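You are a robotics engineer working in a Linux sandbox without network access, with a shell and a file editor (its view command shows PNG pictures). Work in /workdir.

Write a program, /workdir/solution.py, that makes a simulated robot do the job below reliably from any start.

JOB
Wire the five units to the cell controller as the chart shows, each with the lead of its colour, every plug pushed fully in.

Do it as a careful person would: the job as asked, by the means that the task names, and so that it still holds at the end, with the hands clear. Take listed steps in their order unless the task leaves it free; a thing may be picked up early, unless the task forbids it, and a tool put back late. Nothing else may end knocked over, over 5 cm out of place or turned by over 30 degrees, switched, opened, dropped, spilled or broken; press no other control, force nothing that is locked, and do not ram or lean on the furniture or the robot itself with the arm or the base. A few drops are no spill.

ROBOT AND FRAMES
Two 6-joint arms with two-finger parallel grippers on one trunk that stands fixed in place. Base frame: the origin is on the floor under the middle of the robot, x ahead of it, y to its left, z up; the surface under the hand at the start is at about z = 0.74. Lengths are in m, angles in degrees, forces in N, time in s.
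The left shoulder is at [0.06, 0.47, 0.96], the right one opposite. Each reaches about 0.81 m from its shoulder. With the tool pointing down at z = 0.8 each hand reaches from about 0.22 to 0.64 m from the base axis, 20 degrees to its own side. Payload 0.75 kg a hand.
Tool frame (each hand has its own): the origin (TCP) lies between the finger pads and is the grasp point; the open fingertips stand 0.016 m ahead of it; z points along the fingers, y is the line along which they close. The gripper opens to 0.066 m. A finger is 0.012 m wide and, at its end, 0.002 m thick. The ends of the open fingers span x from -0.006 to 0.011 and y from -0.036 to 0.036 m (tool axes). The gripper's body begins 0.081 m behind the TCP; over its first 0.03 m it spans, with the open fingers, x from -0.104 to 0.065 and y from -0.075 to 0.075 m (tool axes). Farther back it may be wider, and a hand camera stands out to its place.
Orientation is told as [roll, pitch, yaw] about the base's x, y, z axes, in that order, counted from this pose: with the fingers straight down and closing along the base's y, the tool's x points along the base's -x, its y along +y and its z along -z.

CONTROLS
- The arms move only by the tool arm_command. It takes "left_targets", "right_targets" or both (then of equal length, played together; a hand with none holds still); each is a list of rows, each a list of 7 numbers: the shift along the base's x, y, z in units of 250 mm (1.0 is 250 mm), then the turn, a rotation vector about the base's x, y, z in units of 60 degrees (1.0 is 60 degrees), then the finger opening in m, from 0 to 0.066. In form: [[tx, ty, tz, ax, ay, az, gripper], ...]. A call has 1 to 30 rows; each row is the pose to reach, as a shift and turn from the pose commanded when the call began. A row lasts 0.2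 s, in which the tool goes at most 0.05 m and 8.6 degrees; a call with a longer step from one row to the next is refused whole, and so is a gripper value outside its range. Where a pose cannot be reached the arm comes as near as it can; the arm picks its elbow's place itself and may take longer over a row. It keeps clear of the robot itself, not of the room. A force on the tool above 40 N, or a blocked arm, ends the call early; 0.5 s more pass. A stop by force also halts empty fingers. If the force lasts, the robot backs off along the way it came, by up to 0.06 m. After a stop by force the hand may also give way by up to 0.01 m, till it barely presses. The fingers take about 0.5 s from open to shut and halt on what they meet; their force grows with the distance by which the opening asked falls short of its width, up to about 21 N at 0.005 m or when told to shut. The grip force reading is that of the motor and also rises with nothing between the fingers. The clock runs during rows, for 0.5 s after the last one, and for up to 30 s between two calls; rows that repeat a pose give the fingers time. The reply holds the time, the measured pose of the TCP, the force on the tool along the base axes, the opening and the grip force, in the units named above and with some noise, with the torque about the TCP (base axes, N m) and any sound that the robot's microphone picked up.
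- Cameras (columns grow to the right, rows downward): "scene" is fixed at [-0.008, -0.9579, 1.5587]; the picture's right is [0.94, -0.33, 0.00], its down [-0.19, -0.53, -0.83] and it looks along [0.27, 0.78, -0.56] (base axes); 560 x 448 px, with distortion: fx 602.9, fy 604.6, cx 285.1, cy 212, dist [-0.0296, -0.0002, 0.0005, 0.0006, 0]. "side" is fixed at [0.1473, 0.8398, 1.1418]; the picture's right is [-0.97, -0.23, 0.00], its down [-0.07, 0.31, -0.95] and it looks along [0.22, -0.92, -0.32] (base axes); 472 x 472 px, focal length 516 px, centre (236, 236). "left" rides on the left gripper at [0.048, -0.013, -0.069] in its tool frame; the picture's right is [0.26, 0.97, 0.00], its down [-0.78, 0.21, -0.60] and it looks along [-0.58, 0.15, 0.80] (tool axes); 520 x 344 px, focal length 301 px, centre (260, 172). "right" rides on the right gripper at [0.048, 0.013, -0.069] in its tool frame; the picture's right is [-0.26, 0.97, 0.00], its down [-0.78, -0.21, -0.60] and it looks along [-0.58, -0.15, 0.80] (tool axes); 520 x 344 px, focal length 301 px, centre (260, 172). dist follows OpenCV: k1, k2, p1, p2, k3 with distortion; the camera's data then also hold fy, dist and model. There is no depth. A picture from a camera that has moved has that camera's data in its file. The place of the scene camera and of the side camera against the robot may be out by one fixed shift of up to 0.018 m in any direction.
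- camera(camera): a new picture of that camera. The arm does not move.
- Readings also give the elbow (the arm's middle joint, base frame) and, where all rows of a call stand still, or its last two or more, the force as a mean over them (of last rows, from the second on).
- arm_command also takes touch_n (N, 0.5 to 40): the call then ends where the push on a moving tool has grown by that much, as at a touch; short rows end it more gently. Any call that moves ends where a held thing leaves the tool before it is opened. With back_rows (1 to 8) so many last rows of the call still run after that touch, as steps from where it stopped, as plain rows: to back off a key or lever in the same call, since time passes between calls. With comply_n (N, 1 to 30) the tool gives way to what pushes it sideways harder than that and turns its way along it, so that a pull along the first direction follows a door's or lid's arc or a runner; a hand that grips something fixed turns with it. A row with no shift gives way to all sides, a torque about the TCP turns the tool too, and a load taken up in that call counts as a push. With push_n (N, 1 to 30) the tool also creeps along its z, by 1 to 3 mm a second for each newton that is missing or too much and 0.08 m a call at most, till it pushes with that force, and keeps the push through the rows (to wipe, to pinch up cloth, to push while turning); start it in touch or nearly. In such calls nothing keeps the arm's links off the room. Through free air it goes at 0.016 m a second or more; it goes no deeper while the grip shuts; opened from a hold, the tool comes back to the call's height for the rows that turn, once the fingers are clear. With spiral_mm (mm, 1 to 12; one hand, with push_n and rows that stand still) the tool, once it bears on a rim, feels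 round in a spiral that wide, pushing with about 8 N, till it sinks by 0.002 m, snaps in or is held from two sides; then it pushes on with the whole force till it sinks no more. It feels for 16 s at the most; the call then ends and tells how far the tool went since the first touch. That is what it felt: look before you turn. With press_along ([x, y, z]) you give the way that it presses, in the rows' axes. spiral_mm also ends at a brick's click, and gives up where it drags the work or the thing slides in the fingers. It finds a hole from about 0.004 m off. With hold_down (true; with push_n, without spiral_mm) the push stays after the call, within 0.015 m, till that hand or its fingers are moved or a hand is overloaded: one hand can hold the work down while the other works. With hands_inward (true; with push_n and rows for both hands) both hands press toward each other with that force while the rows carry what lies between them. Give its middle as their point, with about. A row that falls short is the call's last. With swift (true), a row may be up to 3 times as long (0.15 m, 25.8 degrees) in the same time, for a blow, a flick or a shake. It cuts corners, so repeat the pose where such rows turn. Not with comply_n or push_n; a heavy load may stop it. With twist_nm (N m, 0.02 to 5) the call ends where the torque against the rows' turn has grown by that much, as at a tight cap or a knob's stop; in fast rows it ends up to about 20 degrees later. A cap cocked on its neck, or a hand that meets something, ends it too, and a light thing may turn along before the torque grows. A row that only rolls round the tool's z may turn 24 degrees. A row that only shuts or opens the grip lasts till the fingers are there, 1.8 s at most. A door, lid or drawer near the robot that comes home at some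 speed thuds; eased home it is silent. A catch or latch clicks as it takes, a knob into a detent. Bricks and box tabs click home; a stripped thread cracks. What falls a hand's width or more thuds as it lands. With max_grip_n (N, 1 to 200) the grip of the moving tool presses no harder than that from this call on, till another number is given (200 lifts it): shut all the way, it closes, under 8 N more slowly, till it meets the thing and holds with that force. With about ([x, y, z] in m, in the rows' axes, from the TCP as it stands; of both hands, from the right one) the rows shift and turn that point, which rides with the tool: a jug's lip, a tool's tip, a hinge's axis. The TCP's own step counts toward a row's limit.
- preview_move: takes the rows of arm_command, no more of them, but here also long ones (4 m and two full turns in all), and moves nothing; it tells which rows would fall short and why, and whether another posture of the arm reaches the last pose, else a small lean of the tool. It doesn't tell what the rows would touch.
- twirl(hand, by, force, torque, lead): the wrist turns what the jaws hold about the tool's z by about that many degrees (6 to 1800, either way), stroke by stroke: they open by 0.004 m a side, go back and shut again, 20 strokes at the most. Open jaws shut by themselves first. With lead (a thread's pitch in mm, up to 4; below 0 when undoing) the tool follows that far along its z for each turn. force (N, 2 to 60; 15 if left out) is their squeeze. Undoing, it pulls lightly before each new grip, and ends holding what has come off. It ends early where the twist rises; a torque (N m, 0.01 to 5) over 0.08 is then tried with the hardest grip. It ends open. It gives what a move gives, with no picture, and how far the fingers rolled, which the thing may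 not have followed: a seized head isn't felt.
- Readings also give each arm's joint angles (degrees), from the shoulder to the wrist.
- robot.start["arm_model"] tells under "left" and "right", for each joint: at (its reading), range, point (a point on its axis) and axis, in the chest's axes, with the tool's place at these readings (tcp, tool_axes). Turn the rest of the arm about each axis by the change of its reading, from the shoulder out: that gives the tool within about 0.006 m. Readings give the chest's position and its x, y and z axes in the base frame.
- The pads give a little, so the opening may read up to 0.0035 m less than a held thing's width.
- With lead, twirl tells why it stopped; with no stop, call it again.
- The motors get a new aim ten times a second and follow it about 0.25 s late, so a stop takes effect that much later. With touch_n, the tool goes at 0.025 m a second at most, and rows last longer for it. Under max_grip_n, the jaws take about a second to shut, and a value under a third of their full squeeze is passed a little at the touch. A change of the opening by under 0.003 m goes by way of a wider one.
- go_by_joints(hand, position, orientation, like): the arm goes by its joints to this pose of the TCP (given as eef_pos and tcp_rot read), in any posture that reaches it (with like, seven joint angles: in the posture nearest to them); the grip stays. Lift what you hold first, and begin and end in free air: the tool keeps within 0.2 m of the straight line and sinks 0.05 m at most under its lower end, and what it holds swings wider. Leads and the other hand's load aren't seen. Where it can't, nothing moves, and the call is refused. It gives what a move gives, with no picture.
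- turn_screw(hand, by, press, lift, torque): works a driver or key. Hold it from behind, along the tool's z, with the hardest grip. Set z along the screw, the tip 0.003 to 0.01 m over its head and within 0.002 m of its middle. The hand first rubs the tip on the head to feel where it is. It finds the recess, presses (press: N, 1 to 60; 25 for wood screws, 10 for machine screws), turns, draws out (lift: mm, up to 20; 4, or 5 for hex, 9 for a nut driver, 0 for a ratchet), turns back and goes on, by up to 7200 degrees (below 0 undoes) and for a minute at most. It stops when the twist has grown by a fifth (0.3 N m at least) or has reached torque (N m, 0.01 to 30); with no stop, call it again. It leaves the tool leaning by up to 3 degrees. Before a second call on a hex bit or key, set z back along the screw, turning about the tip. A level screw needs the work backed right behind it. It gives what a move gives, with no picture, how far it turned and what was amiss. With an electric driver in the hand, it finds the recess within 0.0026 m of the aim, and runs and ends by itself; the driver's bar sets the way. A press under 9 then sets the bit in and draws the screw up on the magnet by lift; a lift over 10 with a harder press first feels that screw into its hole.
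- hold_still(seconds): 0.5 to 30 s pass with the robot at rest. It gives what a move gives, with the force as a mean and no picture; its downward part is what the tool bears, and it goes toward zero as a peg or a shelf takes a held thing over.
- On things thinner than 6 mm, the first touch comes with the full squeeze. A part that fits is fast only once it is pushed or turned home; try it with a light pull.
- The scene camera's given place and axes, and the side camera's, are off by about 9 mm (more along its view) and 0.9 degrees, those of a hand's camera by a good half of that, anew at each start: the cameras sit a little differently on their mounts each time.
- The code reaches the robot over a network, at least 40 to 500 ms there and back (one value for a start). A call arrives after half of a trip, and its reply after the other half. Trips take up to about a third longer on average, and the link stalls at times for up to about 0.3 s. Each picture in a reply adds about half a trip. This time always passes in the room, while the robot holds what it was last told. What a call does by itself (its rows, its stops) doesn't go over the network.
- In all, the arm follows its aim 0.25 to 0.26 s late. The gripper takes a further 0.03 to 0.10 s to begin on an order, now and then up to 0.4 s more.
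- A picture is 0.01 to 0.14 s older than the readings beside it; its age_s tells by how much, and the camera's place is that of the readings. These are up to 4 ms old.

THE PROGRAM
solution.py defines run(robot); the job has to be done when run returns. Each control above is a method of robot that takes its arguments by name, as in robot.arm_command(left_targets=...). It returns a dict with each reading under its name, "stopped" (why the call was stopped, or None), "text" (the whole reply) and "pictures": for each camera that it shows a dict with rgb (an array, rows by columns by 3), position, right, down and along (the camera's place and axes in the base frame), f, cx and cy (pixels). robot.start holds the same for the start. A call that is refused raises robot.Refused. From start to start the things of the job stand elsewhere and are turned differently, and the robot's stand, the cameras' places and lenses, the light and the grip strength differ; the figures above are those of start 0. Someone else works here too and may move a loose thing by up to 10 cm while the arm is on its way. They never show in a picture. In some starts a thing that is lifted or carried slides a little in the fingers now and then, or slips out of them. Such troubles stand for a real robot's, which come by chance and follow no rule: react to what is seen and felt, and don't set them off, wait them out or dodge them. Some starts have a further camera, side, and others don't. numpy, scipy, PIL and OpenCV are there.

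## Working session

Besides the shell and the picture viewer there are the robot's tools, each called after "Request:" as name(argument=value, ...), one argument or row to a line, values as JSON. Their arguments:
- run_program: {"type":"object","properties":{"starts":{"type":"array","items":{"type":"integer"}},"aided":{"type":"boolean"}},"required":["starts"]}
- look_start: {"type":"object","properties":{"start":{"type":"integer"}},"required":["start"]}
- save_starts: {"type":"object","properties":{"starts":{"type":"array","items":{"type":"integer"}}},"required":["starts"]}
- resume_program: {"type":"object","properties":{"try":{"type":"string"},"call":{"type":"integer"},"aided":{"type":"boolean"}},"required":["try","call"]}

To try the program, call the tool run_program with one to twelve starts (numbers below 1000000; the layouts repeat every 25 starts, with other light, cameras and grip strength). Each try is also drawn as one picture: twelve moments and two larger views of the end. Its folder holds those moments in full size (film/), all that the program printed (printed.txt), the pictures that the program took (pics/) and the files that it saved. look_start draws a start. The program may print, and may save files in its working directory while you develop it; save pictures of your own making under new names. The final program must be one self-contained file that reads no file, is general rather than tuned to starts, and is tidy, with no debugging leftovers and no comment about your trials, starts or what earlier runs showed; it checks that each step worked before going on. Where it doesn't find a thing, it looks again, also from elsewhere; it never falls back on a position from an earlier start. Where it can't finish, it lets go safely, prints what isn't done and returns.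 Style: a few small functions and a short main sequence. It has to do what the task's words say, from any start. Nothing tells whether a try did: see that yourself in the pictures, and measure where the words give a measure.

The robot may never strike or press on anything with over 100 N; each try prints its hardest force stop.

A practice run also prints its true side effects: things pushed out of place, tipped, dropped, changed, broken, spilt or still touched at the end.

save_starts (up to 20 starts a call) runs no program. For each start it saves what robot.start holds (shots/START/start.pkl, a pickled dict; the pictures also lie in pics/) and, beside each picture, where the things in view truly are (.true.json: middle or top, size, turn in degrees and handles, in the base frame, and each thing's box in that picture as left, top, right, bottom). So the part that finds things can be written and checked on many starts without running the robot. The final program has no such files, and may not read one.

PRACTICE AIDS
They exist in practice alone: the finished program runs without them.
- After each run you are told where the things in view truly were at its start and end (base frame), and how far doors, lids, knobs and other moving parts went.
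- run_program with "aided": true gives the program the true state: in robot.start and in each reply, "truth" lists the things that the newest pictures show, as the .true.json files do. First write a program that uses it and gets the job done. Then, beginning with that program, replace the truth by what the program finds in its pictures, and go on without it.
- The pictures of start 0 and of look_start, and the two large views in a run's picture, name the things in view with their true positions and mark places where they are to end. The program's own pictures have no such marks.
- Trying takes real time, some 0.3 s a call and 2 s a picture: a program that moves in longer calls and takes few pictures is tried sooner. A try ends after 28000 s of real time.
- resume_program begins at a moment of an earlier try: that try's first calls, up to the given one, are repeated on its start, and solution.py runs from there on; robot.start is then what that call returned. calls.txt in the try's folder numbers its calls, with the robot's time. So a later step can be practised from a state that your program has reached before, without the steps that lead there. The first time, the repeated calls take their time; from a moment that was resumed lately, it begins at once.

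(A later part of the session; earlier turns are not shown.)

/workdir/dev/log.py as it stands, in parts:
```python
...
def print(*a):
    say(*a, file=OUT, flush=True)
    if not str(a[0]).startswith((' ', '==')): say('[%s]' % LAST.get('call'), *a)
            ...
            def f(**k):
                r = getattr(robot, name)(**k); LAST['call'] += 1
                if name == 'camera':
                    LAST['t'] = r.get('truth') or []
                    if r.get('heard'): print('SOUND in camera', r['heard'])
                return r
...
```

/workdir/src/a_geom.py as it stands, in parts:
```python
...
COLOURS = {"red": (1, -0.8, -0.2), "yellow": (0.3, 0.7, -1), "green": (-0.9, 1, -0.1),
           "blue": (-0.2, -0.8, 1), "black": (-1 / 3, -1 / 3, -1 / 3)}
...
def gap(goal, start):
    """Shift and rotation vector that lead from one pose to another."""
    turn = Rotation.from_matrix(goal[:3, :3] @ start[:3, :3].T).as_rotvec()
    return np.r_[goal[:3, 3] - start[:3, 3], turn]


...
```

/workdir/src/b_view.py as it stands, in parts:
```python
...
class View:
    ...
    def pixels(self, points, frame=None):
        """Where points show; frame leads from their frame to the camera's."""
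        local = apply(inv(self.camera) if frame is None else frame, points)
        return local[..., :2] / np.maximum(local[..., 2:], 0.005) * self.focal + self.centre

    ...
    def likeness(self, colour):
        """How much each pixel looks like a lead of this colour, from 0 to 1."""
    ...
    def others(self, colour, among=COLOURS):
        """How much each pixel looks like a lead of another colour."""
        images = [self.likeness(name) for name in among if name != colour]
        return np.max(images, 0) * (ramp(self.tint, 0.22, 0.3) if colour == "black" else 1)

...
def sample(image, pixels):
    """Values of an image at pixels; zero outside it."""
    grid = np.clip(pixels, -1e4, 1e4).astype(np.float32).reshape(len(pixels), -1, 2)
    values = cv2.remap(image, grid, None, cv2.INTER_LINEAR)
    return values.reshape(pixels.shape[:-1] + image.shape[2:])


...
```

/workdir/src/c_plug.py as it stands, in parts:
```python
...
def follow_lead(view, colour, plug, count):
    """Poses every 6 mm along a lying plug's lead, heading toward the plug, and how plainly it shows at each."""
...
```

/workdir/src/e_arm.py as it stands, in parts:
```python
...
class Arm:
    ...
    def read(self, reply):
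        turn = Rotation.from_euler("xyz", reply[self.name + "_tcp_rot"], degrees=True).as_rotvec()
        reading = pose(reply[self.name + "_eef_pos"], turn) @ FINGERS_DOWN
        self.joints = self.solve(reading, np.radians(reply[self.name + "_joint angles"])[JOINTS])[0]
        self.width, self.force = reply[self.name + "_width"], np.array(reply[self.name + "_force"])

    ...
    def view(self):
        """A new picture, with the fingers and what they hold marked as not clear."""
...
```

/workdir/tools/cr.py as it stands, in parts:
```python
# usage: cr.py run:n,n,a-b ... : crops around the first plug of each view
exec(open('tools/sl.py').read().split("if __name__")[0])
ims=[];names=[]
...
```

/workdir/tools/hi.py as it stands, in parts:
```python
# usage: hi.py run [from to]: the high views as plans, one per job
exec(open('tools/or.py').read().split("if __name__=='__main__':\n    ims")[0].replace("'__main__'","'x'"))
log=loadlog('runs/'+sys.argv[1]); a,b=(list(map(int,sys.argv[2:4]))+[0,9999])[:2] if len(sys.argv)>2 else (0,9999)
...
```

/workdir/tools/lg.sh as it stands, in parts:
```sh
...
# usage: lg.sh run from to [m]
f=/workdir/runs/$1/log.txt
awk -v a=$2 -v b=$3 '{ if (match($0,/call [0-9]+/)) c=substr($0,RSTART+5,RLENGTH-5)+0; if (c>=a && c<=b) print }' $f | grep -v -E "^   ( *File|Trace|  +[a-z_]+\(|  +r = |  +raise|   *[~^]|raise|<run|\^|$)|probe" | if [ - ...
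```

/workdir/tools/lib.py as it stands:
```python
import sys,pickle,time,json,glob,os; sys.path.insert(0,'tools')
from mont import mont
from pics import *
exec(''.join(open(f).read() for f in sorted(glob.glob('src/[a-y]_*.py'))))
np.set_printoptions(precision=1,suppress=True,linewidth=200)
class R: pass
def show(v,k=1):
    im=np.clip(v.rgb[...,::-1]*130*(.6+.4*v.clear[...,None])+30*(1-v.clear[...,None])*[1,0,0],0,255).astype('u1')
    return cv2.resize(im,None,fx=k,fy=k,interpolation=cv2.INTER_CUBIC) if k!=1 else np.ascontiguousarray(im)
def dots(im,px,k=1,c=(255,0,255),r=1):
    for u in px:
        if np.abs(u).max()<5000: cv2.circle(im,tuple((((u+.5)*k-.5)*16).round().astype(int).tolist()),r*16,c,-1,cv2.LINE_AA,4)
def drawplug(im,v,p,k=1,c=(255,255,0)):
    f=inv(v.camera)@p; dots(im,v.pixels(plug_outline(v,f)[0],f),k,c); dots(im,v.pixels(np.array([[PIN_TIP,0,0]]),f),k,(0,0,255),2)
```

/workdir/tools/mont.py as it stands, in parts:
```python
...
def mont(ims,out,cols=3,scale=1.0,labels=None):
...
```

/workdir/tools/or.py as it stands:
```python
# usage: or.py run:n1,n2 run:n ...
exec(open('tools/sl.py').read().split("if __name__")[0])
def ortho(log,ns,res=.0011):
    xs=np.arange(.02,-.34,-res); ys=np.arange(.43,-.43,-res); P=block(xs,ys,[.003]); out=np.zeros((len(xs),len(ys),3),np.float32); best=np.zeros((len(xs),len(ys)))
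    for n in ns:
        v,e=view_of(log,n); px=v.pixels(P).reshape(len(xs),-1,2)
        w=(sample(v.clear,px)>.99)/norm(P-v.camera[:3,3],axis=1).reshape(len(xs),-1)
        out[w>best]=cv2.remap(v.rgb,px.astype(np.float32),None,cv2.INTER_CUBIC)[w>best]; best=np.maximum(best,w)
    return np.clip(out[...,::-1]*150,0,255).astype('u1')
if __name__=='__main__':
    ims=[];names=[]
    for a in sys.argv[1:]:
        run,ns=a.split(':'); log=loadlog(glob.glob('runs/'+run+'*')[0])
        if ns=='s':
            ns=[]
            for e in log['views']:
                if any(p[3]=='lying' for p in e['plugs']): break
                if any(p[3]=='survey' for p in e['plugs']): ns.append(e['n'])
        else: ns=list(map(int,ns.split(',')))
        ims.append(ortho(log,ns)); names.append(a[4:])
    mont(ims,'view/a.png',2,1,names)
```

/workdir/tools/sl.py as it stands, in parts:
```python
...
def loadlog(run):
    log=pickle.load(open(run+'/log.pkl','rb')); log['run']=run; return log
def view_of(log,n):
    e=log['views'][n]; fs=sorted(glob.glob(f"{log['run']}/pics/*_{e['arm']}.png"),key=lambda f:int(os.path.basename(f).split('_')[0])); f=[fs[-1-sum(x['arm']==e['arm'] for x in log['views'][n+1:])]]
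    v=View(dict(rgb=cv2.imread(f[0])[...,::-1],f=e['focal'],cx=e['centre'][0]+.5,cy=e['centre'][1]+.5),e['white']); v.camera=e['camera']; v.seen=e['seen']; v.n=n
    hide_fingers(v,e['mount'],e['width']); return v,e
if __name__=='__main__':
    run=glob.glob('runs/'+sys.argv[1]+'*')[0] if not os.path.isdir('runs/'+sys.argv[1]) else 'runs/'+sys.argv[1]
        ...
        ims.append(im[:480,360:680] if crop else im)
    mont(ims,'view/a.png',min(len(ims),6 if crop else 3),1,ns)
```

```bash
cd /workdir && cat > tools/lk.py <<'EOF'
exec(open('tools/sl.py').read().split("if __name__")[0])
import re
ims=[];names=[]
for run in sys.argv[1:]:
    log=loadlog('runs/'+run.replace('_','_start')); txt=open(log['run']+'/log.txt').read()
    pre=txt.split('PAIRS')[0]; ns=[int(n) for n in re.findall(r' look (\d+)',pre)][-5:]
    plugs={c:[] for c in COLOURS}
    for e in log['views'][:ns[-1]+1]:
        for c,p,s,k,_ in e['plugs']:
            if k=='survey' and s>.5: plugs[c]=[q for q in plugs[c] if norm(gap(p,q)[:3])>.02]+[p]
    for c,n in zip(COLOURS,ns):
        v,e=view_of(log,n); im=show(v,3); hits=[]
        for p in plugs[c]:
            fr=follow_lead(v,c,p,38)[0]
            if len(fr)<2: continue
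            pts=np.array([f[:3,3] for f in fr]); pts[:,2]=.0035
            pts=np.vstack([np.linspace(a,b,3,endpoint=False) for a,b in zip(pts,pts[1:])])
            px=v.pixels(pts); own=sample(cv2.dilate(v.likeness(c),np.ones((3,3))),px)
            for o in COLOURS:
                if o==c: continue
                h=(own<.4)&(sample(v.others(c,[o])*v.clear,px)>.5)
                if h.sum(): hits.append((o,int(p[1,3]*1000),int(h.sum()),np.flatnonzero(h)[[0,-1]]*2,px[h].mean(0)))
                dots(im,px[h],3)
        print(run,c,n,[h[:4] for h in hits])
        for h in hits:
            x,y=np.clip(h[4]*3-120,0,(1560-240,1032-240)).astype(int); ims.append(im[y:y+240,x:x+240]); names.append('%s %s<%s %d'%(run[-3:],c[:3],h[0][:3],h[2]))
mont(ims,'view/a.png',6,1,names)
EOF
python tools/lk.py 019_127 019_128 019_133 019_138 019_139 019_129 019_149 019_123; grep PAIRS runs/019*/log.txt
```

```text
019_127 red 15 []
019_127 yellow 16 []
019_127 green 17 []
019_127 blue 18 [('red', 246, 3, array([92, 96]))]
019_127 black 19 []
019_128 red 15 []
019_128 yellow 16 [('black', 0, 1, array([44, 44]))]
019_128 green 17 []
019_128 blue 18 []
019_128 black 19 [('yellow', 23, 20, array([56, 94]))]
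019_133 red 14 []
019_133 yellow 15 []
019_133 green 16 [('yellow', -213, 16, array([122, 152]))]
019_133 blue 17 []
019_133 black 18 []
019_138 red 15 [('blue', 172, 2, array([154, 156]))]
019_138 yellow 16 []
019_138 green 17 []
019_138 blue 18 [('red', 246, 2, array([84, 86]))]
019_138 black 19 [('yellow', -73, 7, array([184, 196]))]
019_139 red 14 []
019_139 yellow 15 []
019_139 green 16 []
019_139 blue 17 []
019_139 black 18 [('yellow', -57, 6, array([ 92, 192]))]
019_129 red 15 []
019_129 yellow 16 [('green', -189, 1, array([172, 172]))]
019_129 green 17 [('yellow', -263, 3, array([94, 98]))]
019_129 blue 18 []
019_129 black 19 []
019_149 red 18 [('blue', 181, 1, array([138, 138]))]
019_149 yellow 19 []
019_149 green 20 [('yellow', -230, 18, array([ 86, 194]))]
019_149 blue 21 [('red', 248, 2, array([110, 112]))]
019_149 black 22 [('yellow', 9, 3, array([156, 160])), ('yellow', -60, 3, array([76, 80]))]
019_123 red 13 []
019_123 yellow 14 []
019_123 green 15 []
019_123 blue 16 [('red', 249, 3, array([ 98, 102]))]
019_123 black 17 [('red', 79, 2, array([172, 174])), ('red', 148, 5, array([100, 108])), ('blue', 148, 2, array([128, 130]))]
runs/019_start123/log.txt:PAIRS [('red', 'blue'), ('red', 'black'), ('blue', 'black')]
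runs/019_start127/log.txt:PAIRS [('red', 'blue'), ('red', 'black')]
runs/019_start128/log.txt:PAIRS [('red', 'blue'), ('yellow', 'black')]
runs/019_start129/log.txt:PAIRS [('red', 'blue'), ('yellow', 'green')]
runs/019_start133/log.txt:PAIRS [('yellow', 'green')]
runs/019_start138/log.txt:PAIRS [('red', 'blue'), ('yellow', 'black')]
runs/019_start139/log.txt:PAIRS [('yellow', 'black')]
runs/019_start149/log.txt:PAIRS [('red', 'blue'), ('yellow', 'green'), ('yellow', 'black')]
```

View /workdir/view/a.png

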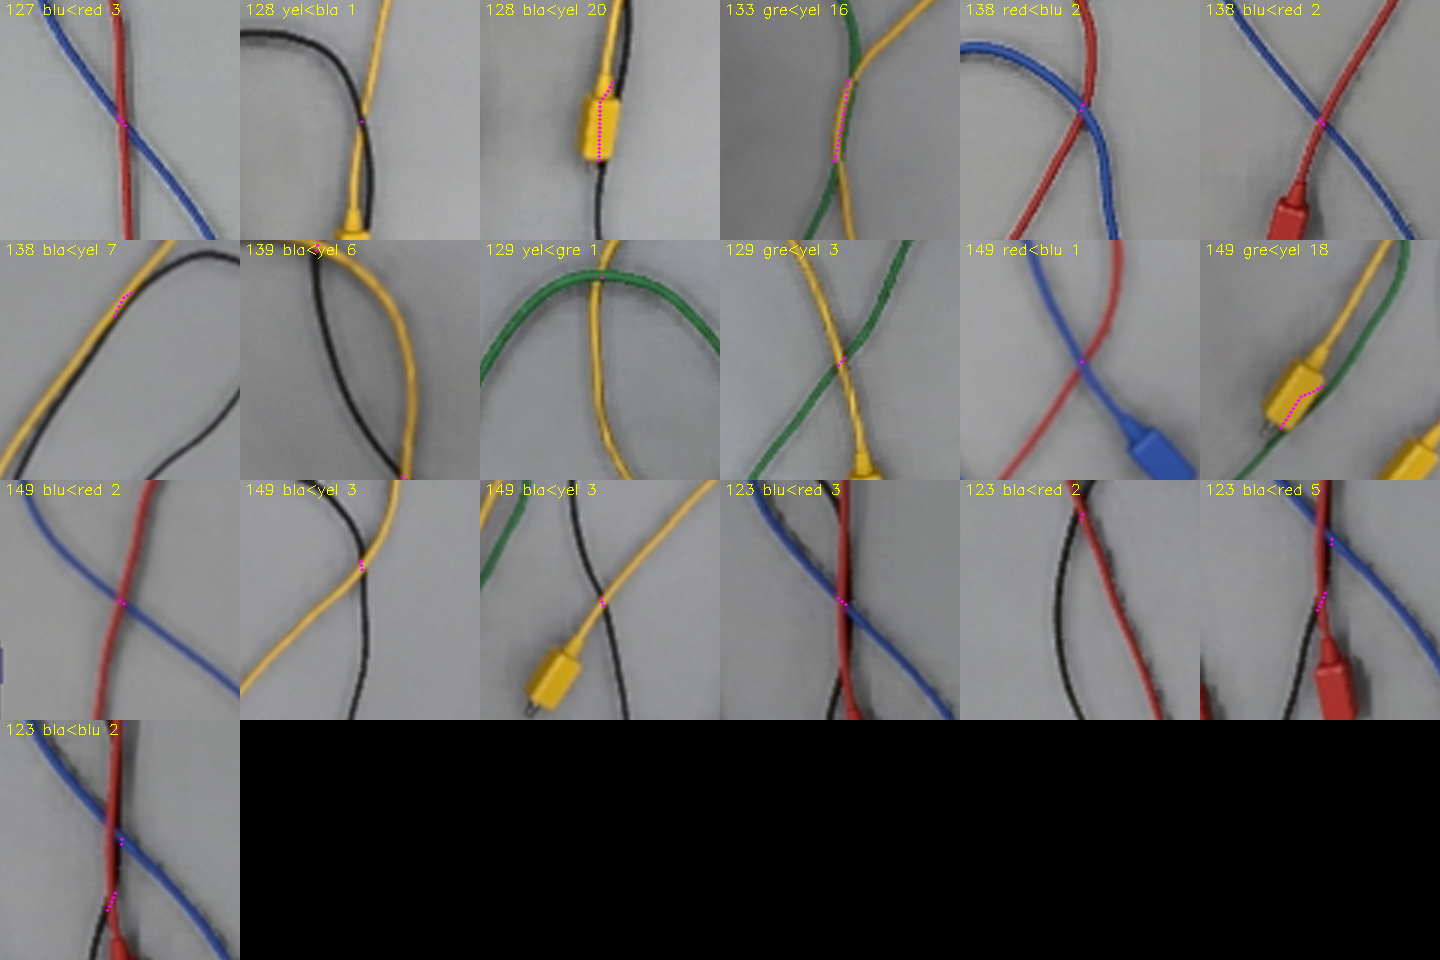

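```bash
cd /workdir && cat > tools/lk2.py <<'EOF'
exec(open('tools/or.py').read().split("if __name__=='__main__':\n    ims")[0].replace("'__main__'","'x'"))
import re
ims=[];names=[]
for run in sys.argv[1:]:
    log=loadlog('runs/'+run.replace('_','_start')); txt=open(log['run']+'/log.txt').read()
    ns=[int(n) for n in re.findall(r' look (\d+)',txt.split('PAIRS')[0])][-5:]
    ims.append(ortho(log,ns,.0009)[20:-20]); names.append(run)
mont(ims,'view/a.png',2,1,names)
EOF
python tools/lk2.py 019_127 019_128 019_138 019_129 019_149 019_123
```

```text
(no output)
```

View /workdir/view/a.png

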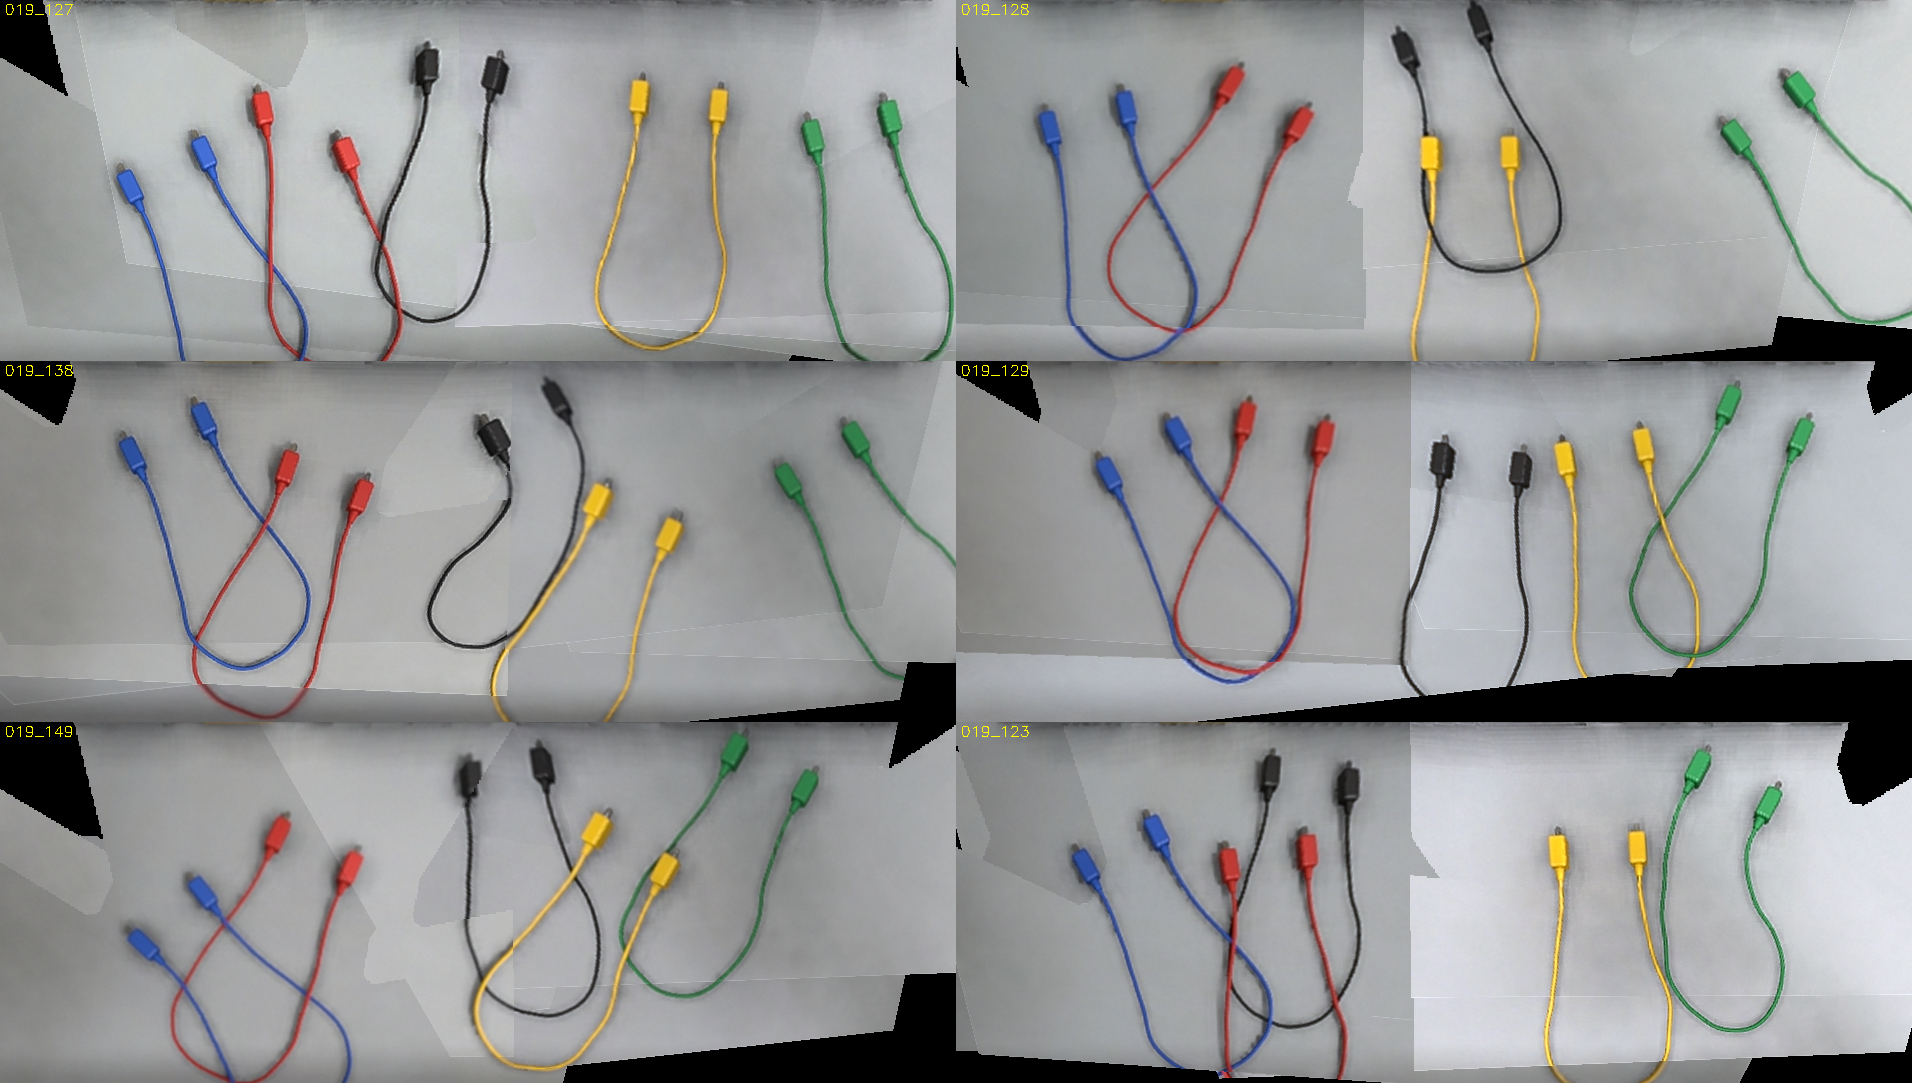

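```bash
cd /workdir && cat > tools/lk3.py <<'EOF'
exec(open('tools/sl.py').read().split("if __name__")[0])
import re
from itertools import pairwise, product
def crossings(view, leads):
    paths=[np.array([spot[:3,3]-(0,0,.003) for spot in (plug,*follow_lead(view,colour,plug,70)[0])]) for colour,plug in leads]
    out=[]
    for (a,b),(c,d) in product(*map(pairwise,paths)):
        turn=np.cross(b-a,d-c)[2]
        s,t=np.cross(c-a,[d-c,b-a])[:,2]/(turn+1e-12)
        if 0<=s<1 and 0<=t<1:
            p=a+s*(b-a)
            m=[sample(view.likeness(col),view.pixels(p+np.linspace(-.7,.7,9)[:,None]*w)) for (col,_),w in zip(leads,(b-a,d-c))]
            out.append((p,np.degrees(np.arcsin(np.clip(turn/norm(b-a)/norm(d-c),-1,1))),m[0].min(),m[1].min(),m[0][4],m[1][4]))
    return paths,out
ims=[];names=[]
for run in sys.argv[1:]:
    log=loadlog('runs/'+run.replace('_','_start')); txt=open(log['run']+'/log.txt').read()
    pre=txt.split('PAIRS')[0]; ns=[int(n) for n in re.findall(r' look (\d+)',pre)][-5:]
    plugs={c:[] for c in COLOURS}
    for e in log['views'][:ns[-1]+1]:
        for c,p,s,k,_ in e['plugs']:
            if k=='survey' and s>.5: plugs[c]=[q for q in plugs[c] if norm(gap(p,q)[:3])>.02]+[p]
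    L=sorted([(c,p) for c in plugs for p in plugs[c]],key=lambda i:-i[1][1,3])
    for A,B in pairwise(L):
        if A[0]==B[0]: continue
        y=(A[1][1,3]+B[1][1,3])/2
        n=min(ns,key=lambda n:abs(np.mean([p[1,3] for p in plugs[list(COLOURS)[ns.index(n)]]])-y))
        v,e=view_of(log,n); paths,out=crossings(v,(A,B))
        if out:
            print(run,A[0],B[0],n,[len(p) for p in paths],'sum',sum(np.sign(o[1])*np.sign(o[2]-o[3]) for o in out),*['[%d,%d %d° %.1f %.1f | %.1f %.1f]'%(*(o[0][:2]*1000),*o[1:]) for o in out])
            im=show(v,2)
            for p in paths: dots(im,v.pixels(p),2)
            x,yy=np.clip(v.pixels(np.array([-.21,y,0]))*2-(170,230),0,(1040-340,688-460)).astype(int); ims.append(im[yy:yy+460,x:x+340]); names.append('%s %s %s'%(run[-3:],A[0][:3],B[0][:3]))
mont(ims,'view/a.png',6,1,names)
EOF
python tools/lk3.py 019_127 019_128 019_133 019_138 019_139 019_129 019_149 019_123
```

```text
019_127 blue red 18 [35, 71] sum 2.0 [-234,187 -38° 0.0 1.0 | 0.0 1.0] [-318,159 81° 0.9 0.0 | 0.9 0.0]
019_127 red black 19 [21, 35] sum -1.0 [-214,88 -45° 0.1 0.0 | 0.4 0.0]
019_128 blue red 15 [29, 37] sum 0.0 [-169,254 -66° 0.0 0.0 | 0.0 0.0]
019_128 black yellow 19 [31, 14] sum -1.0 [-202,2 -31° 0.0 0.0 | 0.7 0.0]
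019_128 black yellow 16 [71, 30] sum -1.0 [-235,-81 83° 0.0 0.4 | 0.0 0.7]
019_133 yellow green 15 [36, 29] sum 0.0 [-199,-181 -6° 1.0 0.0 | 1.0 0.0] [-211,-179 8° 1.0 0.0 | 1.0 0.0]
019_138 blue red 18 [36, 27] sum 1.0 [-143,191 -68° 0.0 1.0 | 0.0 1.0]
019_139 black yellow 18 [36, 71] sum 0.0 [-179,-125 -52° 0.0 1.0 | 0.0 1.0] [-265,-157 87° 0.0 1.0 | 0.0 1.0]
019_129 blue red 18 [38, 37] sum 0.0 [-125,193 -71° 0.0 0.0 | 0.1 0.0]
019_129 yellow green 17 [27, 36] sum -1.0 [-139,-205 -56° 1.0 0.0 | 1.0 0.0]
019_149 blue red 21 [40, 71] sum -1.0 [-178,227 -73° 0.0 0.0 | 0.0 0.0] [-244,153 68° 0.0 1.0 | 0.0 1.0]
019_149 black yellow 19 [71, 71] sum 0.0 [-135,-86 -67° 0.0 1.0 | 0.0 1.0] [-229,-4 52° 0.0 1.0 | 0.0 1.0]
019_149 yellow green 19 [71, 71] sum 1.0 [-205,-133 43° 1.0 0.0 | 1.0 0.0]
019_123 blue red 16 [37, 26] sum 1.0 [-198,180 -57° 0.0 1.0 | 0.0 1.0]
019_123 red black 13 [29, 71] sum 0.0 [-167,179 -33° 1.0 0.0 | 1.0 0.0] [-229,184 31° 1.0 0.0 | 1.0 0.0]
019_123 red black 17 [22, 33] sum -1.0 [-247,89 -51° 1.0 0.0 | 1.0 0.0]
```

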